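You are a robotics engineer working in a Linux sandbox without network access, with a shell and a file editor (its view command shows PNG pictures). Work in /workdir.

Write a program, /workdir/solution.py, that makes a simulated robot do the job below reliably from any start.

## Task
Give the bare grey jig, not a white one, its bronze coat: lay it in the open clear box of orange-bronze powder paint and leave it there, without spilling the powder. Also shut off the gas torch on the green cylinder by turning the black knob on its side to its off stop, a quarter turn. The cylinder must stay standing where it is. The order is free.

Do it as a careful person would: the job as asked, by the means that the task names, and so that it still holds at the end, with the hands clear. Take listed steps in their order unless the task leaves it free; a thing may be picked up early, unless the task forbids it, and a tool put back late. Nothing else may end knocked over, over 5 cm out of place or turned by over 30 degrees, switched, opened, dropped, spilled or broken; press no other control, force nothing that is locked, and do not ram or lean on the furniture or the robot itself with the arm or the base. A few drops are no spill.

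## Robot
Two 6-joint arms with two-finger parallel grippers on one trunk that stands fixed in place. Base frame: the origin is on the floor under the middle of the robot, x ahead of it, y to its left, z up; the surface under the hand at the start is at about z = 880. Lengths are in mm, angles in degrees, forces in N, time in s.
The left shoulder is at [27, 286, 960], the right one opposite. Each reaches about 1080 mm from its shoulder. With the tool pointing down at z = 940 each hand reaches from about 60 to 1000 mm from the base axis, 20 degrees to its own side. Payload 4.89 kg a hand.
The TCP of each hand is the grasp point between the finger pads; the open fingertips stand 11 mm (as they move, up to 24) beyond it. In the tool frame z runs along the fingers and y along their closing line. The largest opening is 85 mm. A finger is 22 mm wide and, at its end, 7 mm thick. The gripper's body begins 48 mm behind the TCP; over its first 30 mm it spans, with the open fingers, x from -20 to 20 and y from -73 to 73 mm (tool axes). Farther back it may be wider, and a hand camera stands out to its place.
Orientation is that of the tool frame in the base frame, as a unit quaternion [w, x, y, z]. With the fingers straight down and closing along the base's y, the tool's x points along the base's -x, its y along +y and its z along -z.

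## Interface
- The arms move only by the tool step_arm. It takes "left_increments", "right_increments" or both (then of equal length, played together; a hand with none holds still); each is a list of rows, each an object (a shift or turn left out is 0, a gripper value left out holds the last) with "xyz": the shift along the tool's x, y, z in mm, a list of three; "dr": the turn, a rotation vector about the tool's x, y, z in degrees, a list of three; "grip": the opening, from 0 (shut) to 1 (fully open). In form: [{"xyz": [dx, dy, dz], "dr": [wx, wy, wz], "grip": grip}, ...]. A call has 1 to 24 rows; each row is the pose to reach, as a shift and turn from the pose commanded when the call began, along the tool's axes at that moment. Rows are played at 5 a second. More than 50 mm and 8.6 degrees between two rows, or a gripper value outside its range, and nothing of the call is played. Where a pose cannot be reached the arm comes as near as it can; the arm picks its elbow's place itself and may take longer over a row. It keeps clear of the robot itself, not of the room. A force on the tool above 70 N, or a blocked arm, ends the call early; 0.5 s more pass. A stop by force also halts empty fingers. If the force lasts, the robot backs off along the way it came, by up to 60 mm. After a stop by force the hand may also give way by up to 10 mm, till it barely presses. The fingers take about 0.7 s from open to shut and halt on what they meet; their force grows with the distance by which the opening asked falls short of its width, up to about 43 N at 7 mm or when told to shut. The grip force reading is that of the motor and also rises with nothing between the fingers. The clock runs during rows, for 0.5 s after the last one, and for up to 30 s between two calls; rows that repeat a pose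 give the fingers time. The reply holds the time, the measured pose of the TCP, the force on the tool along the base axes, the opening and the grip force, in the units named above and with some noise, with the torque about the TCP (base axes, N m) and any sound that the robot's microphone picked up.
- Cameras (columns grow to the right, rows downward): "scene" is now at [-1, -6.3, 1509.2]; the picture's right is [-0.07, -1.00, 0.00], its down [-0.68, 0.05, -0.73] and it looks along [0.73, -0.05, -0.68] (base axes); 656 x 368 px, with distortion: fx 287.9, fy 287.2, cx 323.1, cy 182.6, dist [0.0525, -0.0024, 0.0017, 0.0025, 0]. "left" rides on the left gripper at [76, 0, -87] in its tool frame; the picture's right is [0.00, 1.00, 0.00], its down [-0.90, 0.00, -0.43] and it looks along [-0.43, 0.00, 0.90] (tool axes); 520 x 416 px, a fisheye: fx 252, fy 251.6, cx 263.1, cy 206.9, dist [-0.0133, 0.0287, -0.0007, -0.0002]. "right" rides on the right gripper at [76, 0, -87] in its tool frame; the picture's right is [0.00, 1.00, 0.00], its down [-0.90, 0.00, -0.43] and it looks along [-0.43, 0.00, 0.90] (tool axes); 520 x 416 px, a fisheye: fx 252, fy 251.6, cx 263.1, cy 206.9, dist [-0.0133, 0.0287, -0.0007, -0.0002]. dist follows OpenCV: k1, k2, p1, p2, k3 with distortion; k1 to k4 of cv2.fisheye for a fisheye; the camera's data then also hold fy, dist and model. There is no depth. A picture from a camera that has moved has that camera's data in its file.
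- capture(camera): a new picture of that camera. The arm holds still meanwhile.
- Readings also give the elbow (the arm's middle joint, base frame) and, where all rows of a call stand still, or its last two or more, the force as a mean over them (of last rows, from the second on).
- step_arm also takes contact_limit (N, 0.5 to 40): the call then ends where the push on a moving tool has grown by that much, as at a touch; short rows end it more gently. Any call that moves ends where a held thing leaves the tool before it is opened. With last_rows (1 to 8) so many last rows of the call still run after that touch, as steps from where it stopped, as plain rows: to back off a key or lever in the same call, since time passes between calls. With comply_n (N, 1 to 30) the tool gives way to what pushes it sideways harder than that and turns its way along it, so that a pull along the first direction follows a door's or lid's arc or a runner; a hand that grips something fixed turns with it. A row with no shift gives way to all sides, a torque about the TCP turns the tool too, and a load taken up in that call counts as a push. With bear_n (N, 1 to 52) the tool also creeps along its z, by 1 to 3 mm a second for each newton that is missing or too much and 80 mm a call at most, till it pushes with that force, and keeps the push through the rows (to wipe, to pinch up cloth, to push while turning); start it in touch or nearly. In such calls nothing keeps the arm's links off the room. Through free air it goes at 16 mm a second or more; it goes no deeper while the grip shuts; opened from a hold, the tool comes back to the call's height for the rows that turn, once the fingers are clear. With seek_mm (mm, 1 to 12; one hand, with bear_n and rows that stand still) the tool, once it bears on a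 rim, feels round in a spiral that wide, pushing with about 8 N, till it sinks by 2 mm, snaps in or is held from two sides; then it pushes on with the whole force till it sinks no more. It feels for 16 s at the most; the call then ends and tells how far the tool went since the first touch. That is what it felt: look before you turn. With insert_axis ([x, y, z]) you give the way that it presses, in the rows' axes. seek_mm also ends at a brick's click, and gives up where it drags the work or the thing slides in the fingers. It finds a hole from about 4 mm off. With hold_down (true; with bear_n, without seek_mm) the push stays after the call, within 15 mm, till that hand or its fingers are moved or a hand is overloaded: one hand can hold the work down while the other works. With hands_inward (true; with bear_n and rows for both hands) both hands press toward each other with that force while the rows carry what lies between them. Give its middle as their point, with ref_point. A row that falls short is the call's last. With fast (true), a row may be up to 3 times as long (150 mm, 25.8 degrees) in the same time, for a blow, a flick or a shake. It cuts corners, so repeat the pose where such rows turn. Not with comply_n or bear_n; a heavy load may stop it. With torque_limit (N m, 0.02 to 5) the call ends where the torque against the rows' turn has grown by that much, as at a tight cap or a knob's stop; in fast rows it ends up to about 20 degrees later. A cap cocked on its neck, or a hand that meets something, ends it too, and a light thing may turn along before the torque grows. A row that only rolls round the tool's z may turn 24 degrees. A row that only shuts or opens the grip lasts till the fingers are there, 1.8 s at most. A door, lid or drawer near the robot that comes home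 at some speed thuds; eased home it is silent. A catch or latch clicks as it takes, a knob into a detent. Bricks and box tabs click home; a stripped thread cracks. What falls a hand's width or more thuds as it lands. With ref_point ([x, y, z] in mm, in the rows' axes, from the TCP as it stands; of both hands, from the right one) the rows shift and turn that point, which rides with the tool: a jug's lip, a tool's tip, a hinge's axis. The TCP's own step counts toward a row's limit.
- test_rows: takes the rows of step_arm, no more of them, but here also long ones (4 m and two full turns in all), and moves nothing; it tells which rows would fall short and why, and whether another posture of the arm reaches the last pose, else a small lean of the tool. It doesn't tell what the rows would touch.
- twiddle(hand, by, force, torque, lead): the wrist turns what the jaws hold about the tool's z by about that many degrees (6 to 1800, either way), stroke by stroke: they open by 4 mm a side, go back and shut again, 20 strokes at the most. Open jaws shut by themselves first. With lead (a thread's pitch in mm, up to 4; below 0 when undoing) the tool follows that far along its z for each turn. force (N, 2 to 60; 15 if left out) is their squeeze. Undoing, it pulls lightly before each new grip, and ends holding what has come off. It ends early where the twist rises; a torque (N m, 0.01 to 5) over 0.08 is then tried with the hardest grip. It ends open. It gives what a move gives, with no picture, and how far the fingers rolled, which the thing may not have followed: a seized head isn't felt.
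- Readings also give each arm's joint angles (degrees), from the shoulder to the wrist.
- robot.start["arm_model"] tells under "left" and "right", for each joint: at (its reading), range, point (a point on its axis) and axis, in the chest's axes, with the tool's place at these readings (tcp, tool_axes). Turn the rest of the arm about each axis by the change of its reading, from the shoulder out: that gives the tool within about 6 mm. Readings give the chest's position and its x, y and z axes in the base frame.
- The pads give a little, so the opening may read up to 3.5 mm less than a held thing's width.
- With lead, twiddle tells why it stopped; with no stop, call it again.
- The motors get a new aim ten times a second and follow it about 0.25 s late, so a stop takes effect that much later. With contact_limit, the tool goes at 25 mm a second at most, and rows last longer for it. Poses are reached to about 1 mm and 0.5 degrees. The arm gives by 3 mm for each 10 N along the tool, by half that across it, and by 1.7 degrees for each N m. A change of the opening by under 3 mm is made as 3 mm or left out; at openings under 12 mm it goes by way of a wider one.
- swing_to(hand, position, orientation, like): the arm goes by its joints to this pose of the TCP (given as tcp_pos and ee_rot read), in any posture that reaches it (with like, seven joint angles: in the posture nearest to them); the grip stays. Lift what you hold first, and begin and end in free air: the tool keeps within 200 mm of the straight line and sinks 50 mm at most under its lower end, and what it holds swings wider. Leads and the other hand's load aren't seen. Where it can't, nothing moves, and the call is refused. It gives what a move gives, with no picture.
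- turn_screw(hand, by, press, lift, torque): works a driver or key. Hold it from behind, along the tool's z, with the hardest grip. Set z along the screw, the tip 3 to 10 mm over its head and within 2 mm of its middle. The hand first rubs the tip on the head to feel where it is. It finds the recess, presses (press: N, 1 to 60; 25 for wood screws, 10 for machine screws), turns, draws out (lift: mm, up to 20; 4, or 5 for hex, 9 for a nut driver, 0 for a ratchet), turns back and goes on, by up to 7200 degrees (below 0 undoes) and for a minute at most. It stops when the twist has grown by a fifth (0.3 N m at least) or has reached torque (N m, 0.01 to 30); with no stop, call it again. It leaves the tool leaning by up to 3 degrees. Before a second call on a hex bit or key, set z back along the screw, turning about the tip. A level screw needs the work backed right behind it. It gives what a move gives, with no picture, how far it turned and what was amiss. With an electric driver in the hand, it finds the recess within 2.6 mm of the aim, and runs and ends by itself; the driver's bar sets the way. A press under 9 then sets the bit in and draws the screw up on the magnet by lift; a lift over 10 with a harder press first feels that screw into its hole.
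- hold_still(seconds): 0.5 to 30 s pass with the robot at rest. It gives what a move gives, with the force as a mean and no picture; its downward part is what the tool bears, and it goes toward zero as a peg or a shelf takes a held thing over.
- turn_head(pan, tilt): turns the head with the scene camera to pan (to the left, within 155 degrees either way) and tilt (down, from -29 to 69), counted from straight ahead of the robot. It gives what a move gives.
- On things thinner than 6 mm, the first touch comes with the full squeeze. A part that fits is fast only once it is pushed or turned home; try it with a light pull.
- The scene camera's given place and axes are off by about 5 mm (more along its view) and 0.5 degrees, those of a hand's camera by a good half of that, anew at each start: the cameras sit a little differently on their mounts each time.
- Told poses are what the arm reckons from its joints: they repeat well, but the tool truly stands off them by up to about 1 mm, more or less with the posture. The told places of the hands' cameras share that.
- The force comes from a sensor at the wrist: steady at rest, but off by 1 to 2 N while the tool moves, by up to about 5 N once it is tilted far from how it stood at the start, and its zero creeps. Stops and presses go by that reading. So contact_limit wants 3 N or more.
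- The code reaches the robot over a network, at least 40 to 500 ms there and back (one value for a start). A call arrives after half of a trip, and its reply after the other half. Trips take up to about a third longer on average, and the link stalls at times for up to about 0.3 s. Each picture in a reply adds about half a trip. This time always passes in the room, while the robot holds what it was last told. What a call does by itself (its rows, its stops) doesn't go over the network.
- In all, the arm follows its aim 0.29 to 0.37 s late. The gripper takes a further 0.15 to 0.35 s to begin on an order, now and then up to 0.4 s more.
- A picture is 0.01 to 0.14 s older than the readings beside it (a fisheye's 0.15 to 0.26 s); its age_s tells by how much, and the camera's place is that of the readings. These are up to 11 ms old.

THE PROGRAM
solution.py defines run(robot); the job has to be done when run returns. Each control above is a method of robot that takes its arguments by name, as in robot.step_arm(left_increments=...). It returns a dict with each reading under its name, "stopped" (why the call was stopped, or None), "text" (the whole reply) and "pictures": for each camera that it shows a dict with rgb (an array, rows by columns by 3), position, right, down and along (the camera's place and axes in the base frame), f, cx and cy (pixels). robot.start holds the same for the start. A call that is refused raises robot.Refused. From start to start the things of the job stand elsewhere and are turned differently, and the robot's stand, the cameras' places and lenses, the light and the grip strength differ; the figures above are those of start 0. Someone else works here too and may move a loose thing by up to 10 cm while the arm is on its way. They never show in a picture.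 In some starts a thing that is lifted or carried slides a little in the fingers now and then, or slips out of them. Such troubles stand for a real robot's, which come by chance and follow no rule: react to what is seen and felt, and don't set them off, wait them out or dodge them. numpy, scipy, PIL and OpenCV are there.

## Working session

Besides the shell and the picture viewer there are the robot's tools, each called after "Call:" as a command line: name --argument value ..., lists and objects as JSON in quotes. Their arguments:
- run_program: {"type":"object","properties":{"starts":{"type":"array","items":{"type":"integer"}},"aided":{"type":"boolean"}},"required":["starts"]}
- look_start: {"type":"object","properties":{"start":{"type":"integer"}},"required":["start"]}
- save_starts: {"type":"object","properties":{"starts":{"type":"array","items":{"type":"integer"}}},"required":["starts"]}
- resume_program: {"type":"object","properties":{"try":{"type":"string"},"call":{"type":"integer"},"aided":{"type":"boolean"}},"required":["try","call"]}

Start 0 reads:
t: 0.0
left_tcp_pos: [435.0, 189.2, 1246.1]
left_ee_rot: [0.0, 0.001, 1.0, 0.001]
left_ft_force: [0.0, 0.0, 0.0]
left_ft_torque: [0.0, 0.0, 0.0]
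left_gripper_width: 85.3
left_gripper_force: 0.1
left_joint angles: [13.9, -7.8, 0.0, 82.0, 74.2, 90.1, 13.8]
left_elbow: [1.9, 426.9, 1381.0]
right_tcp_pos: [346.0, -175.0, 1294.7]
right_ee_rot: [0.0, 0.0, 1.0, 0.002]
right_ft_force: [0.0, 0.0, 0.0]
right_ft_torque: [0.0, 0.0, 0.0]
right_gripper_width: 85.3
right_gripper_force: 0.0
right_joint angles: [19.6, -14.2, 0.0, 79.4, 65.2, 89.8, 19.6]
right_elbow: [-41.1, -448.1, 1371.9]
chest position: [-0.1, 0.2, 959.9]
chest axes: [[1.0, 0.0, 0.0], [0.0, 1.0, 0.0], [0.0, 0.0, 1.0]]
head pan, tilt: [-4.3, 43.2]
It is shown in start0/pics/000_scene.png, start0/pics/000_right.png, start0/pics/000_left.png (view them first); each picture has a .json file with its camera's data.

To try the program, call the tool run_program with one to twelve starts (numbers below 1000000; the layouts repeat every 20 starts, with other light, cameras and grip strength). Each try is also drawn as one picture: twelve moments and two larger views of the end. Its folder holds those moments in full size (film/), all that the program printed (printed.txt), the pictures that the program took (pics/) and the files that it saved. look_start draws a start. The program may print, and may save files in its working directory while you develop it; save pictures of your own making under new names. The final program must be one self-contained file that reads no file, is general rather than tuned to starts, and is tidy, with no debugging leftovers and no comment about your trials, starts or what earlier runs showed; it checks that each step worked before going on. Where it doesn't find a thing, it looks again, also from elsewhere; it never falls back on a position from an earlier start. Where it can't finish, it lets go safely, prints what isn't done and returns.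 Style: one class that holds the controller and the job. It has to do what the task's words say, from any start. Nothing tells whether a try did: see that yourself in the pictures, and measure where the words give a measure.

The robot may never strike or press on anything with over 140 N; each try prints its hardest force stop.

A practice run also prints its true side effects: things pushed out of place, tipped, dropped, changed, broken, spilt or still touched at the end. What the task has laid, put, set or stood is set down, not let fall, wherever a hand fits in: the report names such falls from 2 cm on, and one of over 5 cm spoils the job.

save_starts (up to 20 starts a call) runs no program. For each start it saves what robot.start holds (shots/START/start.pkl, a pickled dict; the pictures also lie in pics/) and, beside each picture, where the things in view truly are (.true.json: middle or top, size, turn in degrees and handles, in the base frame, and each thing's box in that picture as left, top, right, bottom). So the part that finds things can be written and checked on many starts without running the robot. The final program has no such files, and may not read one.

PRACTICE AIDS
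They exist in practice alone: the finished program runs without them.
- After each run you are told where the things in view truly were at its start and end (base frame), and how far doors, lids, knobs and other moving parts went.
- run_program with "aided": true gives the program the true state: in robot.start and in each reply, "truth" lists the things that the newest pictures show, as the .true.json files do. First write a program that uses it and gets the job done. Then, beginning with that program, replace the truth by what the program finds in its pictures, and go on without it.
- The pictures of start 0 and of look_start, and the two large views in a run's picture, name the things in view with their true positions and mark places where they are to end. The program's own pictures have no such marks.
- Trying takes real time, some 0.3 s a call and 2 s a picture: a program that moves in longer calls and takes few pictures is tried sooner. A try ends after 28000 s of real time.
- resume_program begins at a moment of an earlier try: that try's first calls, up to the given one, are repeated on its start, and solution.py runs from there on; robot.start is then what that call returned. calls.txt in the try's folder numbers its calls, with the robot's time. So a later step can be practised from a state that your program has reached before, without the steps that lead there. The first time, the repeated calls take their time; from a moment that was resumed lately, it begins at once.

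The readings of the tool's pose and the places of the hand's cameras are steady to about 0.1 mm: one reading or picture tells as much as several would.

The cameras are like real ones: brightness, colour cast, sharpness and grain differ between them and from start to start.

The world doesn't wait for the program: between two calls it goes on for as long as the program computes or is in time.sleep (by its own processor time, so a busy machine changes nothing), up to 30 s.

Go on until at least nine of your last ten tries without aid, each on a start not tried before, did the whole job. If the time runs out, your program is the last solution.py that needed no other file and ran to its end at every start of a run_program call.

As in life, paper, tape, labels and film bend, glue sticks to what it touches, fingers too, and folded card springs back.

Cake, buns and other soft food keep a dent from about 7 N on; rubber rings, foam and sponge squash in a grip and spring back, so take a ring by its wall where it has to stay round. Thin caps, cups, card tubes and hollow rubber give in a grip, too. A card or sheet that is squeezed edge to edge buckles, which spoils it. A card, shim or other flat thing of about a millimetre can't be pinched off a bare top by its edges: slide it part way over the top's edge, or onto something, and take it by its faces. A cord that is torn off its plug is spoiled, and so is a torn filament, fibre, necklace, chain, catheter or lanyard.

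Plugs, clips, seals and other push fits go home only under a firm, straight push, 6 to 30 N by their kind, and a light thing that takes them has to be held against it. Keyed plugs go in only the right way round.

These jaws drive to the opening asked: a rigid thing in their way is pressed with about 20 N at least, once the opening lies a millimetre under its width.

```bash
cd /workdir; ls -laR . | head -50; cat start0/pics/*.json; nproc; python3 -c "import numpy, scipy, cv2, PIL; print(numpy.__version__, scipy.__version__, cv2.__version__, PIL.__version__)"; python3 --version
```

```text
.:
total 16
drwxr-xr-x  4 agent agent 4096 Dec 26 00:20 .
drwxr-xr-x 22 root  root  4096 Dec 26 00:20 ..
drwxr-xr-x  2 agent agent 4096 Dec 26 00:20 pics
drwxr-xr-x  3 agent agent 4096 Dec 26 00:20 start0

./pics:
total 8
drwxr-xr-x 2 agent agent 4096 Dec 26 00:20 .
drwxr-xr-x 4 agent agent 4096 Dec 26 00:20 ..

./start0:
total 12
drwxr-xr-x 3 agent agent 4096 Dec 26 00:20 .
drwxr-xr-x 4 agent agent 4096 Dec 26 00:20 ..
drwxr-xr-x 2 agent agent 4096 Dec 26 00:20 pics

./start0/pics:
total 860
drwxr-xr-x 2 agent agent   4096 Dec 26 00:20 .
drwxr-xr-x 3 agent agent   4096 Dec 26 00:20 ..
-rw-r--r-- 1 agent agent    270 Jan  1  1970 000_left.json
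-rw-r--r-- 1 agent agent 279240 Jan  1  1970 000_left.png
-rw-r--r-- 1 agent agent    272 Jan  1  1970 000_right.json
-rw-r--r-- 1 agent agent 261045 Jan  1  1970 000_right.png
-rw-r--r-- 1 agent agent    271 Jan  1  1970 000_scene.json
-rw-r--r-- 1 agent agent 314962 Jan  1  1970 000_scene.png
{"position": [358.9, 189.0, 1332.6], "right": [0.0012, 1.0, 0.001], "down": [0.9022, -0.0015, 0.4314], "along": [0.4314, 0.0004, -0.9022], "f": 252.0, "cx": 263.1, "cy": 206.9, "fy": 251.6, "dist": [-0.0133, 0.0287, -0.0007, -0.0002], "model": "fisheye", "age_s": 0.212}{"position": [270.4, -175.7, 1380.8], "right": [-0.0002, 1.0, 0.0033], "down": [0.9025, -0.0013, 0.4308], "along": [0.4308, 0.003, -0.9025], "f": 252.0, "cx": 263.1, "cy": 206.9, "fy": 251.6, "dist": [-0.0133, 0.0287, -0.0007, -0.0002], "model": "fisheye", "age_s": 0.224}{"position": [-1.0, -6.3, 1509.2], "right": [-0.0746, -0.9972, 0.0], "down": [-0.683, 0.0511, -0.7286], "along": [0.7266, -0.0544, -0.6849], "f": 287.9, "cx": 323.1, "cy": 182.6, "fy": 287.2, "dist": [0.0525, -0.0024, 0.0017, 0.0025, 0], "model": "radial", "age_s": 0.09}2
2.3.5 1.16.1 4.12.0 12.3.0
Python 3.13.15
```

View /workdir/start0/pics/000_scene.png

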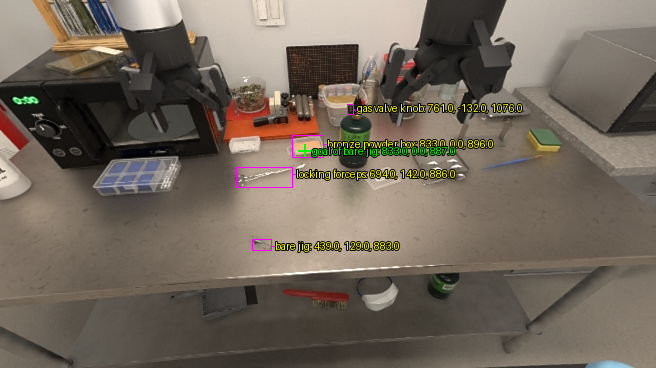

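View /workdir/start0/pics/000_right.png

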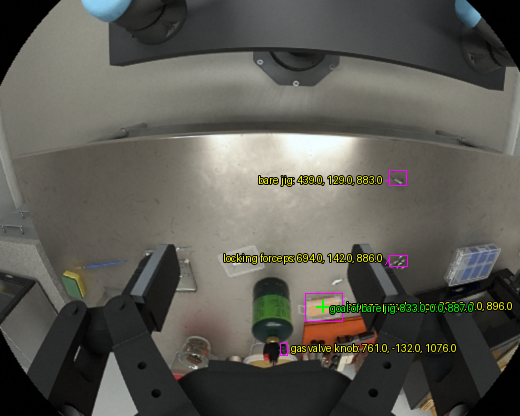

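View /workdir/start0/pics/000_left.png

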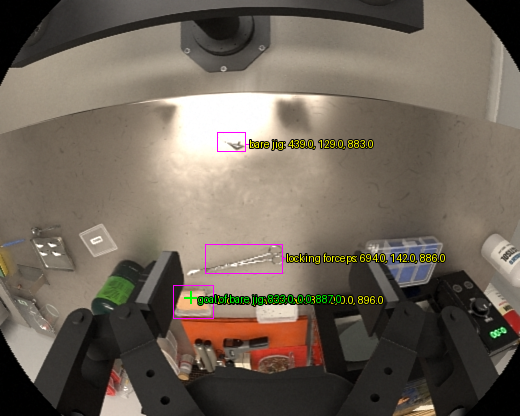

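Call:
save_starts --starts '[0,1,2,3,4,5,6,7,8,9,10,11,12,13,14,15,16,17,18,19]'

```text
shots/0: start.pkl, pics/000_scene.true.json, pics/000_right.true.json, pics/000_left.true.json
shots/1: start.pkl, pics/000_scene.true.json, pics/000_right.true.json, pics/000_left.true.json
shots/2: start.pkl, pics/000_scene.true.json, pics/000_right.true.json, pics/000_left.true.json
shots/3: start.pkl, pics/000_scene.true.json, pics/000_right.true.json, pics/000_left.true.json
shots/4: start.pkl, pics/000_scene.true.json, pics/000_right.true.json, pics/000_left.true.json
shots/5: start.pkl, pics/000_scene.true.json, pics/000_right.true.json, pics/000_left.true.json
shots/6: start.pkl, pics/000_scene.true.json, pics/000_right.true.json, pics/000_left.true.json
shots/7: start.pkl, pics/000_scene.true.json, pics/000_right.true.json, pics/000_left.true.json
shots/8: start.pkl, pics/000_scene.true.json, pics/000_right.true.json, pics/000_left.true.json
shots/9: start.pkl, pics/000_scene.true.json, pics/000_right.true.json, pics/000_left.true.json
shots/10: start.pkl, pics/000_scene.true.json, pics/000_right.true.json, pics/000_left.true.json
shots/11: start.pkl, pics/000_scene.true.json, pics/000_right.true.json, pics/000_left.true.json
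shots/12: start.pkl, pics/000_scene.true.json, pics/000_right.true.json, pics/000_left.true.json
shots/13: start.pkl, pics/000_scene.true.json, pics/000_right.true.json, pics/000_left.true.json
shots/14: start.pkl, pics/000_scene.true.json, pics/000_right.true.json, pics/000_left.true.json
shots/15: start.pkl, pics/000_scene.true.json, pics/000_right.true.json, pics/000_left.true.json
shots/16: start.pkl, pics/000_scene.true.json, pics/000_right.true.json, pics/000_left.true.json
shots/17: start.pkl, pics/000_scene.true.json, pics/000_right.true.json, pics/000_left.true.json
shots/18: start.pkl, pics/000_scene.true.json, pics/000_right.true.json, pics/000_left.true.json
shots/19: start.pkl, pics/000_scene.true.json, pics/000_right.true.json, pics/000_left.true.json
```

```bash
cd /workdir; ls shots/0/pics; cat shots/0/pics/*.true.json; python3 -c "
import pickle
d=pickle.load(open('shots/0/start.pkl','rb'))
for k,v in d.items():
    if k=='pictures':
        for c,p in v.items(): print(c,{a:(b if a!='rgb' else b.shape) for a,b in p.items()})
    else: print(k,repr(v))
"
```

```text
000_left.json
000_left.png
000_left.true.json
000_right.json
000_right.png
000_right.true.json
000_scene.json
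000_scene.png
000_scene.true.json
{"time_s": 0.0, "things": [{"name": "bare jig", "centre": [439.0, 129.0, 883.0], "size": [54.0, 10.0, 20.0], "yaw": 63.0, "tilt": 84, "foot_top_z": [875.0, 892.0], "box": [217, 132, 245, 151]}, {"name": "bronze powder box", "centre": [833.0, 0.0, 896.0], "size": [98.0, 73.0, 32.0], "yaw": -81.0, "tilt": 0, "foot_top_z": [880.0, 912.0], "box": [173, 285, 213, 318]}, {"name": "gas valve knob", "centre": [761.0, -132.0, 1076.0], "handles": [[760.0, -131.0, 1076.0]], "moves": "turns", "axis": [-0.26, 0.97, 0.0], "pivot": [762.0, -137.0, 1076.0], "now": 90.0, "shut_open": [0.0, 180.0]}, {"name": "locking forceps", "centre": [694.0, 142.0, 886.0], "size": [182.0, 31.0, 5.0], "yaw": -76.0, "tilt": 3, "foot_top_z": [879.0, 893.0], "box": [205, 244, 282, 273]}]}{"time_s": 0.0, "things": [{"name": "bare jig", "centre": [439.0, 129.0, 883.0], "size": [54.0, 10.0, 20.0], "yaw": 63.0, "tilt": 84, "foot_top_z": [875.0, 892.0], "box": [389, 170, 406, 185]}, {"name": "bronze powder box", "centre": [833.0, 0.0, 896.0], "size": [98.0, 73.0, 32.0], "yaw": -81.0, "tilt": 0, "foot_top_z": [880.0, 912.0], "box": [305, 293, 342, 321]}, {"name": "gas valve knob", "centre": [761.0, -132.0, 1076.0], "handles": [[760.0, -131.0, 1076.0]], "moves": "turns", "axis": [-0.26, 0.97, 0.0], "pivot": [762.0, -137.0, 1076.0], "now": 90.0, "shut_open": [0.0, 180.0], "box": [280, 343, 287, 355]}, {"name": "locking forceps", "centre": [694.0, 142.0, 886.0], "size": [182.0, 31.0, 5.0], "yaw": -76.0, "tilt": 3, "foot_top_z": [879.0, 893.0], "box": [389, 255, 407, 266]}]}{"time_s": 0.0, "things": [{"name": "bare jig", "centre": [439.0, 129.0, 883.0], "size": [54.0, 10.0, 20.0], "yaw": 63.0, "tilt": 84, "foot_top_z": [875.0, 892.0], "box": [252, 239, 271, 250]}, {"name": "bronze powder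 box", "centre": [833.0, 0.0, 896.0], "size": [98.0, 73.0, 32.0], "yaw": -81.0, "tilt": 0, "foot_top_z": [880.0, 912.0], "box": [292, 135, 323, 157]}, {"name": "gas valve knob", "centre": [761.0, -132.0, 1076.0], "handles": [[760.0, -131.0, 1076.0]], "moves": "turns", "axis": [-0.26, 0.97, 0.0], "pivot": [762.0, -137.0, 1076.0], "now": 90.0, "shut_open": [0.0, 180.0], "box": [347, 104, 353, 114]}, {"name": "locking forceps", "centre": [694.0, 142.0, 886.0], "size": [182.0, 31.0, 5.0], "yaw": -76.0, "tilt": 3, "foot_top_z": [879.0, 893.0], "box": [236, 167, 292, 187]}]}stopped None
text 't: 0.0\nleft_tcp_pos: [435.0, 189.2, 1246.1]\nleft_ee_rot: [0.0, 0.001, 1.0, 0.001]\nleft_ft_force: [0.0, 0.0, 0.0]\nleft_ft_torque: [0.0, 0.0, 0.0]\nleft_gripper_width: 85.3\nleft_gripper_force: 0.1\nleft_joint angles: [13.9, -7.8, 0.0, 82.0, 74.2, 90.1, 13.8]\nleft_elbow: [1.9, 426.9, 1381.0]\nright_tcp_pos: [346.0, -175.0, 1294.7]\nright_ee_rot: [0.0, 0.0, 1.0, 0.002]\nright_ft_force: [0.0, 0.0, 0.0]\nright_ft_torque: [0.0, 0.0, 0.0]\nright_gripper_width: 85.3\nright_gripper_force: 0.0\nright_joint angles: [19.6, -14.2, 0.0, 79.4, 65.2, 89.8, 19.6]\nright_elbow: [-41.1, -448.1, 1371.9]\nchest position: [-0.1, 0.2, 959.9]\nchest axes: [[1.0, 0.0, 0.0], [0.0, 1.0, 0.0], [0.0, 0.0, 1.0]]\nhead pan, tilt: [-4.3, 43.2]'
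t 0.0
left_tcp_pos [435.0, 189.2, 1246.1]
left_ee_rot [0.0, 0.001, 1.0, 0.001]
left_ft_force [0.0, 0.0, 0.0]
left_ft_torque [0.0, 0.0, 0.0]
left_gripper_width 85.3
left_gripper_force 0.1
left_joint angles [13.9, -7.8, 0.0, 82.0, 74.2, 90.1, 13.8]
left_elbow [1.9, 426.9, 1381.0]
right_tcp_pos [346.0, -175.0, 1294.7]
right_ee_rot [0.0, 0.0, 1.0, 0.002]
right_ft_force [0.0, 0.0, 0.0]
right_ft_torque [0.0, 0.0, 0.0]
right_gripper_width 85.3
right_gripper_force 0.0
right_joint angles [19.6, -14.2, 0.0, 79.4, 65.2, 89.8, 19.6]
right_elbow [-41.1, -448.1, 1371.9]
chest position [-0.1, 0.2, 959.9]
chest axes [[1.0, 0.0, 0.0], [0.0, 1.0, 0.0], [0.0, 0.0, 1.0]]
head pan, tilt [-4.3, 43.2]
scene {'position': array([-1.0000e+00, -6.3000e+00,  1.5092e+03]), 'right': array([-0.0746, -0.9972,  0.    ]), 'down': array([-0.683 ,  0.0511, -0.7286]), 'along': array([ 0.7266, -0.0544, -0.6849]), 'f': 287.9, 'cx': 323.1, 'cy': 182.6, 'fy': 287.2, 'dist': array([ 0.0525, -0.0024,  0.0017,  0.0025,  0.    ]), 'model': 'radial', 'age_s': 0.09, 'rgb': (368, 656, 3)}
right {'position': array([ 270.4, -175.7, 1380.8]), 'right': array([-2.0e-04,  1.0e+00,  3.3e-03]), 'down': array([ 0.9025, -0.0013,  0.4308]), 'along': array([ 0.4308,  0.003 , -0.9025]), 'f': 252.0, 'cx': 263.1, 'cy': 206.9, 'fy': 251.6, 'dist': array([-0.0133,  0.0287, -0.0007, -0.0002]), 'model': 'fisheye', 'age_s': 0.224, 'rgb': (416, 520, 3)}
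left {'position': array([ 358.9,  189. , 1332.6]), 'right': array([0.0012, 1.    , 0.001 ]), 'down': array([ 0.9022, -0.0015,  0.4314]), 'along': array([ 4.314e-01,  4.000e-04, -9.022e-01]), 'f': 252.0, 'cx': 263.1, 'cy': 206.9, 'fy': 251.6, 'dist': array([-0.0133,  0.0287, -0.0007, -0.0002]), 'model': 'fisheye', 'age_s': 0.212, 'rgb': (416, 520, 3)}
arm_model {'left': {'at': [13.93, -7.8, 0.0, 81.96, 74.2, 90.06, 13.84], 'range': [[-170.0, 170.0], [-95.0, 112.0], [0.0, 0.0], [2.0, 164.0], [-66.0, 273.0], [-170.0, 170.0], [-175.0, 175.0]], 'point': [[60.0, 420.0, 0.0], [26.8, 286.1, 0.0], [26.8, 286.1, 0.0], [2.3, 427.1, 421.1], [368.4, 336.3, 528.0], [337.8, 213.0, 528.0], [434.9, 189.1, 428.1]], 'axis': [[0.0, 0.0, -1.0], [0.2407, 0.9706, 0.0], [0.0, 0.0, 0.0], [0.2407, 0.9706, 0.0], [-0.2407, -0.9706, 0.0], [0.9706, -0.2407, 0.0006], [-0.0008, -0.0009, 1.0]], 'slides': [False, False, False, False, False, False, False], 'tcp': [435.0, 189.2, 286.1], 'tool_axes': [[-1.0, 0.0016, -0.0008], [0.0016, 1.0, 0.0009], [0.0008, 0.0009, -1.0]]}, 'right': {'at': [19.63, -14.23, 0.0, 79.38, 65.23, 89.84, 19.65], 'range': [[-170.0, 170.0], [-95.0, 112.0], [0.0, 0.0], [2.0, 164.0], [-66.0, 273.0], [-170.0, 170.0], [-175.0, 175.0]], 'point': [[60.0, -420.0, 0.0], [13.7, -290.0, 0.0], [13.7, -290.0, 0.0], [-40.7, -448.5, 412.0], [294.3, -329.0, 576.7], [251.7, -209.4, 576.7], [345.9, -175.5, 476.8]], 'axis': [[0.0, 0.0, 1.0], [-0.3359, 0.9419, 0.0], [0.0, 0.0, 0.0], [-0.3359, 0.9419, 0.0], [0.3359, -0.9419, 0.0], [-0.9419, -0.3359, -0.0013], [0.0003, 0.003, -1.0]], 'slides': [False, False, False, False, False, False, False], 'tcp': [345.9, -175.1, 334.8], 'tool_axes': [[-1.0, 0.0003, -0.0003], [0.0003, 1.0, 0.003], [0.0003, 0.003, -1.0]]}}
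```

```bash
cd /workdir; cat > tr.py <<'E'
import json,glob
for s in range(20):
    th={}
    for f in glob.glob(f'shots/{s}/pics/*.true.json'):
        for t in json.load(open(f))['things']: th[t['name']]=t
    print(s)
    for n,t in sorted(th.items()):
        print('   ',{k:v for k,v in t.items() if k!='box'})
E
python3 tr.py; python3 -c "
from PIL import Image
for g in range(5):
    im=Image.new('RGB',(656*2*3//2,368*2*3//2))
    for i in range(4):
        im.paste(Image.open(f'shots/{g*4+i}/pics/000_scene.png').resize((984,552),Image.LANCZOS),((i%2)*984,(i//2)*552))
    im.save(f'pics/sc{g}.png')
"
```

```text
0
    {'name': 'bare jig', 'centre': [439.0, 129.0, 883.0], 'size': [54.0, 10.0, 20.0], 'yaw': 63.0, 'tilt': 84, 'foot_top_z': [875.0, 892.0]}
    {'name': 'bronze powder box', 'centre': [833.0, 0.0, 896.0], 'size': [98.0, 73.0, 32.0], 'yaw': -81.0, 'tilt': 0, 'foot_top_z': [880.0, 912.0]}
    {'name': 'gas valve knob', 'centre': [761.0, -132.0, 1076.0], 'handles': [[760.0, -131.0, 1076.0]], 'moves': 'turns', 'axis': [-0.26, 0.97, 0.0], 'pivot': [762.0, -137.0, 1076.0], 'now': 90.0, 'shut_open': [0.0, 180.0]}
    {'name': 'locking forceps', 'centre': [694.0, 142.0, 886.0], 'size': [182.0, 31.0, 5.0], 'yaw': -76.0, 'tilt': 3, 'foot_top_z': [879.0, 893.0]}
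1
    {'name': 'bare jig', 'centre': [479.0, 175.0, 883.0], 'size': [54.0, 10.0, 20.0], 'yaw': 173.0, 'tilt': 84, 'foot_top_z': [875.0, 892.0]}
    {'name': 'bronze powder box', 'centre': [828.0, 25.0, 896.0], 'size': [98.0, 73.0, 32.0], 'yaw': 39.0, 'tilt': 0, 'foot_top_z': [880.0, 912.0]}
    {'name': 'bronze powder box lid', 'centre': [665.0, -230.0, 881.0], 'size': [99.0, 74.0, 3.0], 'yaw': -70.0, 'tilt': 0, 'foot_top_z': [880.0, 883.0]}
    {'name': 'forceps ring handle', 'centre': [706.0, 163.0, 885.0], 'handles': [[711.0, 223.0, 882.0]], 'moves': 'turns', 'axis': [0.01, -0.05, -1.0], 'pivot': [715.0, 105.0, 888.0], 'now': 0.0, 'shut_open': [0.0, 24.0]}
    {'name': 'gas torch', 'centre': [769.0, -162.0, 1109.0], 'size': [48.0, 33.0, 126.0], 'yaw': -75.0, 'tilt': 0, 'foot_top_z': [1046.0, 1172.0]}
    {'name': 'gas valve knob', 'centre': [761.0, -132.0, 1076.0], 'handles': [[760.0, -131.0, 1076.0]], 'moves': 'turns', 'axis': [-0.26, 0.97, 0.0], 'pivot': [762.0, -137.0, 1076.0], 'now': 90.0, 'shut_open': [0.0, 180.0]}
    {'name': 'igniter button', 'centre': [762.0, -169.0, 1096.0], 'handles': [[762.0, -169.0, 1103.0]], 'moves': 'slides', 'axis': [0.0, 0.0, -1.0], 'now': -0.0, 'shut_open': [0.0, 5.0]}
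    {'name': 'locking forceps', 'centre': [694.0, 142.0, 886.0], 'size': [182.0, 31.0, 5.0], 'yaw': -76.0, 'tilt': 3, 'foot_top_z': [879.0, 893.0]}
    {'name': 'propane cylinder', 'centre': [766.0, -154.0, 963.0], 'size': [99.0, 99.0, 166.0], 'yaw': -75.0, 'tilt': 0, 'foot_top_z': [880.0, 1045.0]}
2
    {'name': 'bare jig', 'centre': [476.0, 166.0, 888.0], 'size': [54.0, 10.0, 20.0], 'yaw': -34.0, 'tilt': 7, 'foot_top_z': [875.0, 901.0]}
    {'name': 'bronze powder box', 'centre': [809.0, 109.0, 896.0], 'size': [98.0, 73.0, 32.0], 'yaw': 83.0, 'tilt': 0, 'foot_top_z': [880.0, 912.0]}
    {'name': 'gas torch', 'centre': [769.0, -112.0, 1109.0], 'size': [48.0, 33.0, 126.0], 'yaw': -75.0, 'tilt': 0, 'foot_top_z': [1046.0, 1172.0]}
    {'name': 'gas valve knob', 'centre': [761.0, -82.0, 1076.0], 'handles': [[760.0, -81.0, 1076.0]], 'moves': 'turns', 'axis': [-0.26, 0.97, 0.0], 'pivot': [762.0, -87.0, 1076.0], 'now': 90.0, 'shut_open': [0.0, 180.0]}
    {'name': 'igniter button', 'centre': [762.0, -119.0, 1096.0], 'handles': [[762.0, -119.0, 1103.0]], 'moves': 'slides', 'axis': [0.0, 0.0, -1.0], 'now': -0.0, 'shut_open': [0.0, 5.0]}
3
    {'name': 'bare jig', 'centre': [549.0, 23.0, 888.0], 'size': [54.0, 10.0, 20.0], 'yaw': -110.0, 'tilt': 7, 'foot_top_z': [875.0, 901.0]}
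    {'name': 'bronze powder box', 'centre': [818.0, 118.0, 896.0], 'size': [98.0, 73.0, 32.0], 'yaw': 76.0, 'tilt': 0, 'foot_top_z': [880.0, 912.0]}
    {'name': 'bronze powder box lid', 'centre': [665.0, -130.0, 881.0], 'size': [99.0, 74.0, 3.0], 'yaw': -70.0, 'tilt': 0, 'foot_top_z': [880.0, 883.0]}
    {'name': 'gas torch', 'centre': [769.0, -62.0, 1109.0], 'size': [48.0, 33.0, 126.0], 'yaw': -75.0, 'tilt': 0, 'foot_top_z': [1046.0, 1172.0]}
    {'name': 'gas valve knob', 'centre': [761.0, -32.0, 1076.0], 'handles': [[760.0, -31.0, 1076.0]], 'moves': 'turns', 'axis': [-0.26, 0.97, 0.0], 'pivot': [762.0, -37.0, 1076.0], 'now': 90.0, 'shut_open': [0.0, 180.0]}
    {'name': 'igniter button', 'centre': [762.0, -69.0, 1096.0], 'handles': [[762.0, -69.0, 1103.0]], 'moves': 'slides', 'axis': [0.0, 0.0, -1.0], 'now': -0.0, 'shut_open': [0.0, 5.0]}
4
    {'name': 'bare jig', 'centre': [356.0, 37.0, 883.0], 'size': [54.0, 10.0, 20.0], 'yaw': -104.0, 'tilt': 84, 'foot_top_z': [875.0, 892.0]}
    {'name': 'bronze powder box', 'centre': [759.0, 201.0, 896.0], 'size': [98.0, 73.0, 32.0], 'yaw': -4.0, 'tilt': 0, 'foot_top_z': [880.0, 912.0]}
    {'name': 'bronze powder box lid', 'centre': [615.0, -130.0, 881.0], 'size': [99.0, 74.0, 3.0], 'yaw': -70.0, 'tilt': 0, 'foot_top_z': [880.0, 883.0]}
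    {'name': 'forceps ring handle', 'centre': [656.0, 263.0, 885.0], 'handles': [[661.0, 323.0, 882.0]], 'moves': 'turns', 'axis': [0.01, -0.05, -1.0], 'pivot': [665.0, 205.0, 888.0], 'now': 0.0, 'shut_open': [0.0, 24.0]}
    {'name': 'gas torch', 'centre': [719.0, -62.0, 1109.0], 'size': [48.0, 33.0, 126.0], 'yaw': -75.0, 'tilt': 0, 'foot_top_z': [1046.0, 1172.0]}
    {'name': 'gas valve knob', 'centre': [711.0, -32.0, 1076.0], 'handles': [[710.0, -31.0, 1076.0]], 'moves': 'turns', 'axis': [-0.26, 0.97, 0.0], 'pivot': [712.0, -37.0, 1076.0], 'now': 90.0, 'shut_open': [0.0, 180.0]}
    {'name': 'igniter button', 'centre': [712.0, -69.0, 1096.0], 'handles': [[712.0, -69.0, 1103.0]], 'moves': 'slides', 'axis': [0.0, 0.0, -1.0], 'now': -0.0, 'shut_open': [0.0, 5.0]}
    {'name': 'jig', 'centre': [663.0, -298.0, 887.0], 'size': [54.0, 10.0, 20.0], 'yaw': -89.0, 'tilt': 84, 'foot_top_z': [879.0, 896.0]}
    {'name': 'jig tray', 'centre': [670.0, -335.0, 887.0], 'size': [150.0, 115.0, 14.0], 'yaw': -86.0, 'tilt': 0, 'foot_top_z': [880.0, 894.0]}
    {'name': 'locking forceps', 'centre': [644.0, 242.0, 886.0], 'size': [182.0, 31.0, 5.0], 'yaw': -76.0, 'tilt': 3, 'foot_top_z': [879.0, 893.0]}
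    {'name': 'propane cylinder', 'centre': [716.0, -54.0, 963.0], 'size': [99.0, 99.0, 166.0], 'yaw': -75.0, 'tilt': 0, 'foot_top_z': [880.0, 1045.0]}
    {'name': 'teaspoon', 'centre': [585.0, -320.0, 887.0], 'size': [140.0, 29.0, 14.0], 'yaw': -82.0, 'tilt': 0, 'foot_top_z': [880.0, 894.0], 'handles': [[582.0, -301.0, 887.0]]}
5
    {'name': 'bare jig', 'centre': [455.0, 169.0, 888.0], 'size': [54.0, 10.0, 20.0], 'yaw': -45.0, 'tilt': 7, 'foot_top_z': [875.0, 901.0]}
    {'name': 'bronze powder box', 'centre': [822.0, 189.0, 896.0], 'size': [98.0, 73.0, 32.0], 'yaw': -118.0, 'tilt': 0, 'foot_top_z': [880.0, 912.0]}
    {'name': 'gas torch', 'centre': [769.0, -62.0, 1109.0], 'size': [48.0, 33.0, 126.0], 'yaw': -75.0, 'tilt': 0, 'foot_top_z': [1046.0, 1172.0]}
6
    {'name': 'bare jig', 'centre': [455.0, -82.0, 888.0], 'size': [54.0, 10.0, 20.0], 'yaw': -106.0, 'tilt': 7, 'foot_top_z': [875.0, 901.0]}
    {'name': 'bronze powder box', 'centre': [829.0, -4.0, 896.0], 'size': [98.0, 73.0, 32.0], 'yaw': 17.0, 'tilt': 0, 'foot_top_z': [880.0, 912.0]}
    {'name': 'forceps ring handle', 'centre': [706.0, 164.0, 885.0], 'handles': [[711.0, 223.0, 882.0]], 'moves': 'turns', 'axis': [0.01, -0.05, -1.0], 'pivot': [715.0, 105.0, 888.0], 'now': 0.0, 'shut_open': [0.0, 24.0]}
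    {'name': 'gas torch', 'centre': [769.0, -162.0, 1109.0], 'size': [48.0, 33.0, 126.0], 'yaw': -75.0, 'tilt': 0, 'foot_top_z': [1046.0, 1172.0]}
    {'name': 'gas valve knob', 'centre': [761.0, -132.0, 1076.0], 'handles': [[760.0, -131.0, 1076.0]], 'moves': 'turns', 'axis': [-0.26, 0.97, 0.0], 'pivot': [762.0, -137.0, 1076.0], 'now': 90.0, 'shut_open': [0.0, 180.0]}
    {'name': 'jig', 'centre': [732.0, 36.0, 889.0], 'size': [54.0, 10.0, 20.0], 'yaw': -76.0, 'tilt': 3, 'foot_top_z': [878.0, 901.0]}
    {'name': 'locking forceps', 'centre': [694.0, 142.0, 886.0], 'size': [182.0, 31.0, 5.0], 'yaw': -76.0, 'tilt': 3, 'foot_top_z': [879.0, 893.0]}
7
    {'name': 'bare jig', 'centre': [460.0, -67.0, 883.0], 'size': [54.0, 10.0, 20.0], 'yaw': 122.0, 'tilt': 84, 'foot_top_z': [875.0, 892.0]}
    {'name': 'bronze powder box', 'centre': [802.0, 85.0, 896.0], 'size': [98.0, 73.0, 32.0], 'yaw': -84.0, 'tilt': 0, 'foot_top_z': [880.0, 912.0]}
    {'name': 'bronze powder box lid', 'centre': [665.0, -130.0, 881.0], 'size': [99.0, 74.0, 3.0], 'yaw': -70.0, 'tilt': 0, 'foot_top_z': [880.0, 883.0]}
    {'name': 'gas torch', 'centre': [769.0, -62.0, 1109.0], 'size': [48.0, 33.0, 126.0], 'yaw': -75.0, 'tilt': 0, 'foot_top_z': [1046.0, 1172.0]}
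    {'name': 'gas valve knob', 'centre': [761.0, -32.0, 1076.0], 'handles': [[760.0, -31.0, 1076.0]], 'moves': 'turns', 'axis': [-0.26, 0.97, 0.0], 'pivot': [762.0, -37.0, 1076.0], 'now': 90.0, 'shut_open': [0.0, 180.0]}
    {'name': 'jig', 'centre': [719.0, -365.0, 887.0], 'size': [54.0, 10.0, 20.0], 'yaw': -87.0, 'tilt': 84, 'foot_top_z': [879.0, 896.0]}
    {'name': 'jig tray', 'centre': [720.0, -335.0, 887.0], 'size': [150.0, 115.0, 14.0], 'yaw': -86.0, 'tilt': 0, 'foot_top_z': [880.0, 894.0]}
    {'name': 'propane cylinder', 'centre': [766.0, -54.0, 963.0], 'size': [99.0, 99.0, 166.0], 'yaw': -75.0, 'tilt': 0, 'foot_top_z': [880.0, 1045.0]}
    {'name': 'teaspoon', 'centre': [635.0, -320.0, 887.0], 'size': [140.0, 29.0, 14.0], 'yaw': -82.0, 'tilt': 0, 'foot_top_z': [880.0, 894.0], 'handles': [[632.0, -301.0, 887.0]]}
8
    {'name': 'bare jig', 'centre': [589.0, -92.0, 888.0], 'size': [54.0, 10.0, 20.0], 'yaw': -77.0, 'tilt': 7, 'foot_top_z': [875.0, 901.0]}
    {'name': 'bronze powder box', 'centre': [833.0, 143.0, 896.0], 'size': [98.0, 73.0, 32.0], 'yaw': 58.0, 'tilt': 0, 'foot_top_z': [880.0, 912.0]}
    {'name': 'gas valve knob', 'centre': [761.0, -82.0, 1076.0], 'handles': [[760.0, -81.0, 1076.0]], 'moves': 'turns', 'axis': [-0.26, 0.97, 0.0], 'pivot': [762.0, -87.0, 1076.0], 'now': 90.0, 'shut_open': [0.0, 180.0]}
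    {'name': 'igniter button', 'centre': [762.0, -119.0, 1096.0], 'handles': [[762.0, -119.0, 1103.0]], 'moves': 'slides', 'axis': [0.0, 0.0, -1.0], 'now': -0.0, 'shut_open': [0.0, 5.0]}
9
    {'name': 'bare jig', 'centre': [501.0, -59.0, 883.0], 'size': [54.0, 10.0, 20.0], 'yaw': -55.0, 'tilt': 84, 'foot_top_z': [875.0, 892.0]}
    {'name': 'bronze powder box', 'centre': [652.0, 58.0, 896.0], 'size': [98.0, 73.0, 32.0], 'yaw': -158.0, 'tilt': 0, 'foot_top_z': [880.0, 912.0]}
    {'name': 'bronze powder box lid', 'centre': [715.0, -130.0, 881.0], 'size': [99.0, 74.0, 3.0], 'yaw': -70.0, 'tilt': 0, 'foot_top_z': [880.0, 883.0]}
    {'name': 'gas torch', 'centre': [819.0, -62.0, 1109.0], 'size': [48.0, 33.0, 126.0], 'yaw': -75.0, 'tilt': 0, 'foot_top_z': [1046.0, 1172.0]}
    {'name': 'gas valve knob', 'centre': [811.0, -32.0, 1076.0], 'handles': [[810.0, -31.0, 1076.0]], 'moves': 'turns', 'axis': [-0.26, 0.97, 0.0], 'pivot': [812.0, -37.0, 1076.0], 'now': 90.0, 'shut_open': [0.0, 180.0]}
    {'name': 'igniter button', 'centre': [812.0, -69.0, 1096.0], 'handles': [[812.0, -69.0, 1103.0]], 'moves': 'slides', 'axis': [0.0, 0.0, -1.0], 'now': -0.0, 'shut_open': [0.0, 5.0]}
    {'name': 'jig', 'centre': [769.0, -365.0, 887.0], 'size': [54.0, 10.0, 20.0], 'yaw': -87.0, 'tilt': 84, 'foot_top_z': [879.0, 896.0]}
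    {'name': 'jig tray', 'centre': [770.0, -335.0, 887.0], 'size': [150.0, 115.0, 14.0], 'yaw': -86.0, 'tilt': 0, 'foot_top_z': [880.0, 894.0]}
    {'name': 'propane cylinder', 'centre': [816.0, -54.0, 963.0], 'size': [99.0, 99.0, 166.0], 'yaw': -75.0, 'tilt': 0, 'foot_top_z': [880.0, 1045.0]}
    {'name': 'teaspoon', 'centre': [685.0, -320.0, 887.0], 'size': [140.0, 29.0, 14.0], 'yaw': -82.0, 'tilt': 0, 'foot_top_z': [880.0, 894.0], 'handles': [[682.0, -301.0, 887.0]]}
10
    {'name': 'bare jig', 'centre': [526.0, 10.0, 883.0], 'size': [54.0, 10.0, 20.0], 'yaw': -9.0, 'tilt': 84, 'foot_top_z': [875.0, 892.0]}
    {'name': 'bronze powder box', 'centre': [780.0, 67.0, 896.0], 'size': [98.0, 73.0, 32.0], 'yaw': 164.0, 'tilt': 0, 'foot_top_z': [880.0, 912.0]}
    {'name': 'forceps ring handle', 'centre': [656.0, 213.0, 885.0], 'handles': [[661.0, 273.0, 882.0]], 'moves': 'turns', 'axis': [0.01, -0.05, -1.0], 'pivot': [665.0, 155.0, 888.0], 'now': 0.0, 'shut_open': [0.0, 24.0]}
    {'name': 'gas torch', 'centre': [719.0, -112.0, 1109.0], 'size': [48.0, 33.0, 126.0], 'yaw': -75.0, 'tilt': 0, 'foot_top_z': [1046.0, 1172.0]}
    {'name': 'gas valve knob', 'centre': [711.0, -82.0, 1076.0], 'handles': [[710.0, -81.0, 1076.0]], 'moves': 'turns', 'axis': [-0.26, 0.97, 0.0], 'pivot': [712.0, -87.0, 1076.0], 'now': 90.0, 'shut_open': [0.0, 180.0]}
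    {'name': 'igniter button', 'centre': [712.0, -119.0, 1096.0], 'handles': [[712.0, -119.0, 1103.0]], 'moves': 'slides', 'axis': [0.0, 0.0, -1.0], 'now': -0.0, 'shut_open': [0.0, 5.0]}
    {'name': 'jig', 'centre': [682.0, 86.0, 889.0], 'size': [54.0, 10.0, 20.0], 'yaw': -76.0, 'tilt': 3, 'foot_top_z': [878.0, 901.0]}
    {'name': 'locking forceps', 'centre': [644.0, 192.0, 886.0], 'size': [182.0, 31.0, 5.0], 'yaw': -76.0, 'tilt': 3, 'foot_top_z': [879.0, 893.0]}
11
    {'name': 'bare jig', 'centre': [504.0, 88.0, 888.0], 'size': [54.0, 10.0, 20.0], 'yaw': 9.0, 'tilt': 7, 'foot_top_z': [875.0, 901.0]}
    {'name': 'bronze powder box', 'centre': [548.0, -10.0, 896.0], 'size': [98.0, 73.0, 32.0], 'yaw': -166.0, 'tilt': 0, 'foot_top_z': [880.0, 912.0]}
    {'name': 'bronze powder box lid', 'centre': [615.0, -230.0, 881.0], 'size': [99.0, 74.0, 3.0], 'yaw': -70.0, 'tilt': 0, 'foot_top_z': [880.0, 883.0]}
    {'name': 'gas torch', 'centre': [719.0, -162.0, 1109.0], 'size': [48.0, 33.0, 126.0], 'yaw': -75.0, 'tilt': 0, 'foot_top_z': [1046.0, 1172.0]}
    {'name': 'gas valve knob', 'centre': [711.0, -132.0, 1076.0], 'handles': [[710.0, -131.0, 1076.0]], 'moves': 'turns', 'axis': [-0.26, 0.97, 0.0], 'pivot': [712.0, -137.0, 1076.0], 'now': 90.0, 'shut_open': [0.0, 180.0]}
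    {'name': 'igniter button', 'centre': [712.0, -169.0, 1096.0], 'handles': [[712.0, -169.0, 1103.0]], 'moves': 'slides', 'axis': [0.0, 0.0, -1.0], 'now': -0.0, 'shut_open': [0.0, 5.0]}
    {'name': 'propane cylinder', 'centre': [716.0, -154.0, 963.0], 'size': [99.0, 99.0, 166.0], 'yaw': -75.0, 'tilt': 0, 'foot_top_z': [880.0, 1045.0]}
12
    {'name': 'bare jig', 'centre': [475.0, 189.0, 883.0], 'size': [54.0, 10.0, 20.0], 'yaw': 118.0, 'tilt': 84, 'foot_top_z': [875.0, 892.0]}
    {'name': 'bronze powder box', 'centre': [565.0, 38.0, 896.0], 'size': [98.0, 73.0, 32.0], 'yaw': 0.0, 'tilt': 0, 'foot_top_z': [880.0, 912.0]}
    {'name': 'gas torch', 'centre': [719.0, -62.0, 1109.0], 'size': [48.0, 33.0, 126.0], 'yaw': -75.0, 'tilt': 0, 'foot_top_z': [1046.0, 1172.0]}
    {'name': 'gas valve knob', 'centre': [711.0, -32.0, 1076.0], 'handles': [[710.0, -31.0, 1076.0]], 'moves': 'turns', 'axis': [-0.26, 0.97, 0.0], 'pivot': [712.0, -37.0, 1076.0], 'now': 90.0, 'shut_open': [0.0, 180.0]}
    {'name': 'igniter button', 'centre': [712.0, -69.0, 1096.0], 'handles': [[712.0, -69.0, 1103.0]], 'moves': 'slides', 'axis': [0.0, 0.0, -1.0], 'now': -0.0, 'shut_open': [0.0, 5.0]}
13
    {'name': 'bare jig', 'centre': [563.0, -222.0, 888.0], 'size': [54.0, 10.0, 20.0], 'yaw': -55.0, 'tilt': 7, 'foot_top_z': [875.0, 901.0]}
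    {'name': 'bronze powder box', 'centre': [822.0, 49.0, 896.0], 'size': [98.0, 73.0, 32.0], 'yaw': -100.0, 'tilt': 0, 'foot_top_z': [880.0, 912.0]}
    {'name': 'gas valve knob', 'centre': [761.0, -132.0, 1076.0], 'handles': [[760.0, -131.0, 1076.0]], 'moves': 'turns', 'axis': [-0.26, 0.97, 0.0], 'pivot': [762.0, -137.0, 1076.0], 'now': 90.0, 'shut_open': [0.0, 180.0]}
    {'name': 'igniter button', 'centre': [762.0, -169.0, 1096.0], 'handles': [[762.0, -169.0, 1103.0]], 'moves': 'slides', 'axis': [0.0, 0.0, -1.0], 'now': -0.0, 'shut_open': [0.0, 5.0]}
14
    {'name': 'bare jig', 'centre': [610.0, 63.0, 888.0], 'size': [54.0, 10.0, 20.0], 'yaw': 140.0, 'tilt': 7, 'foot_top_z': [875.0, 901.0]}
    {'name': 'bronze powder box', 'centre': [839.0, 109.0, 896.0], 'size': [98.0, 73.0, 32.0], 'yaw': -180.0, 'tilt': 0, 'foot_top_z': [880.0, 912.0]}
    {'name': 'gas torch', 'centre': [769.0, -62.0, 1109.0], 'size': [48.0, 33.0, 126.0], 'yaw': -75.0, 'tilt': 0, 'foot_top_z': [1046.0, 1172.0]}
    {'name': 'gas valve knob', 'centre': [761.0, -32.0, 1076.0], 'handles': [[760.0, -31.0, 1076.0]], 'moves': 'turns', 'axis': [-0.26, 0.97, 0.0], 'pivot': [762.0, -37.0, 1076.0], 'now': 90.0, 'shut_open': [0.0, 180.0]}
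15
    {'name': 'bare jig', 'centre': [402.0, 76.0, 888.0], 'size': [54.0, 10.0, 20.0], 'yaw': -19.0, 'tilt': 7, 'foot_top_z': [875.0, 901.0]}
    {'name': 'bronze powder box', 'centre': [835.0, 163.0, 896.0], 'size': [98.0, 73.0, 32.0], 'yaw': 106.0, 'tilt': 0, 'foot_top_z': [880.0, 912.0]}
    {'name': 'gas torch', 'centre': [769.0, -62.0, 1109.0], 'size': [48.0, 33.0, 126.0], 'yaw': -75.0, 'tilt': 0, 'foot_top_z': [1046.0, 1172.0]}
    {'name': 'gas valve knob', 'centre': [761.0, -32.0, 1076.0], 'handles': [[760.0, -31.0, 1076.0]], 'moves': 'turns', 'axis': [-0.26, 0.97, 0.0], 'pivot': [762.0, -37.0, 1076.0], 'now': 90.0, 'shut_open': [0.0, 180.0]}
16
    {'name': 'bare jig', 'centre': [603.0, 342.0, 888.0], 'size': [54.0, 10.0, 20.0], 'yaw': 105.0, 'tilt': 7, 'foot_top_z': [875.0, 901.0]}
    {'name': 'bronze powder box', 'centre': [834.0, 79.0, 896.0], 'size': [98.0, 73.0, 32.0], 'yaw': -98.0, 'tilt': 0, 'foot_top_z': [880.0, 912.0]}
    {'name': 'forceps ring handle', 'centre': [706.0, 263.0, 885.0], 'handles': [[711.0, 323.0, 882.0]], 'moves': 'turns', 'axis': [0.01, -0.05, -1.0], 'pivot': [715.0, 205.0, 888.0], 'now': 0.0, 'shut_open': [0.0, 24.0]}
    {'name': 'gas torch', 'centre': [769.0, -62.0, 1109.0], 'size': [48.0, 33.0, 126.0], 'yaw': -75.0, 'tilt': 0, 'foot_top_z': [1046.0, 1172.0]}
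    {'name': 'gas valve knob', 'centre': [761.0, -32.0, 1076.0], 'handles': [[760.0, -31.0, 1076.0]], 'moves': 'turns', 'axis': [-0.26, 0.97, 0.0], 'pivot': [762.0, -37.0, 1076.0], 'now': 90.0, 'shut_open': [0.0, 180.0]}
    {'name': 'locking forceps', 'centre': [694.0, 242.0, 886.0], 'size': [182.0, 31.0, 5.0], 'yaw': -76.0, 'tilt': 3, 'foot_top_z': [879.0, 893.0]}
17
    {'name': 'bare jig', 'centre': [585.0, 165.0, 883.0], 'size': [54.0, 10.0, 20.0], 'yaw': 49.0, 'tilt': 84, 'foot_top_z': [875.0, 892.0]}
    {'name': 'bronze powder box', 'centre': [867.0, 148.0, 896.0], 'size': [98.0, 73.0, 32.0], 'yaw': 82.0, 'tilt': 0, 'foot_top_z': [880.0, 912.0]}
    {'name': 'gas valve knob', 'centre': [811.0, -32.0, 1076.0], 'handles': [[810.0, -31.0, 1076.0]], 'moves': 'turns', 'axis': [-0.26, 0.97, 0.0], 'pivot': [812.0, -37.0, 1076.0], 'now': 90.0, 'shut_open': [0.0, 180.0]}
18
    {'name': 'bare jig', 'centre': [538.0, -5.0, 883.0], 'size': [54.0, 10.0, 20.0], 'yaw': 94.0, 'tilt': 84, 'foot_top_z': [875.0, 892.0]}
    {'name': 'bronze powder box', 'centre': [852.0, 20.0, 896.0], 'size': [98.0, 73.0, 32.0], 'yaw': -91.0, 'tilt': 0, 'foot_top_z': [880.0, 912.0]}
    {'name': 'bronze powder box lid', 'centre': [665.0, -180.0, 881.0], 'size': [99.0, 74.0, 3.0], 'yaw': -70.0, 'tilt': 0, 'foot_top_z': [880.0, 883.0]}
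    {'name': 'gas torch', 'centre': [769.0, -112.0, 1109.0], 'size': [48.0, 33.0, 126.0], 'yaw': -75.0, 'tilt': 0, 'foot_top_z': [1046.0, 1172.0]}
    {'name': 'gas valve knob', 'centre': [761.0, -82.0, 1076.0], 'handles': [[760.0, -81.0, 1076.0]], 'moves': 'turns', 'axis': [-0.26, 0.97, 0.0], 'pivot': [762.0, -87.0, 1076.0], 'now': 90.0, 'shut_open': [0.0, 180.0]}
    {'name': 'propane cylinder', 'centre': [766.0, -104.0, 963.0], 'size': [99.0, 99.0, 166.0], 'yaw': -75.0, 'tilt': 0, 'foot_top_z': [880.0, 1045.0]}
19
    {'name': 'bare jig', 'centre': [422.0, -103.0, 888.0], 'size': [54.0, 10.0, 20.0], 'yaw': -175.0, 'tilt': 7, 'foot_top_z': [875.0, 901.0]}
    {'name': 'bronze powder box', 'centre': [802.0, -14.0, 896.0], 'size': [98.0, 73.0, 32.0], 'yaw': -83.0, 'tilt': 0, 'foot_top_z': [880.0, 912.0]}
    {'name': 'gas valve knob', 'centre': [761.0, -132.0, 1076.0], 'handles': [[760.0, -131.0, 1076.0]], 'moves': 'turns', 'axis': [-0.26, 0.97, 0.0], 'pivot': [762.0, -137.0, 1076.0], 'now': 90.0, 'shut_open': [0.0, 180.0]}
```

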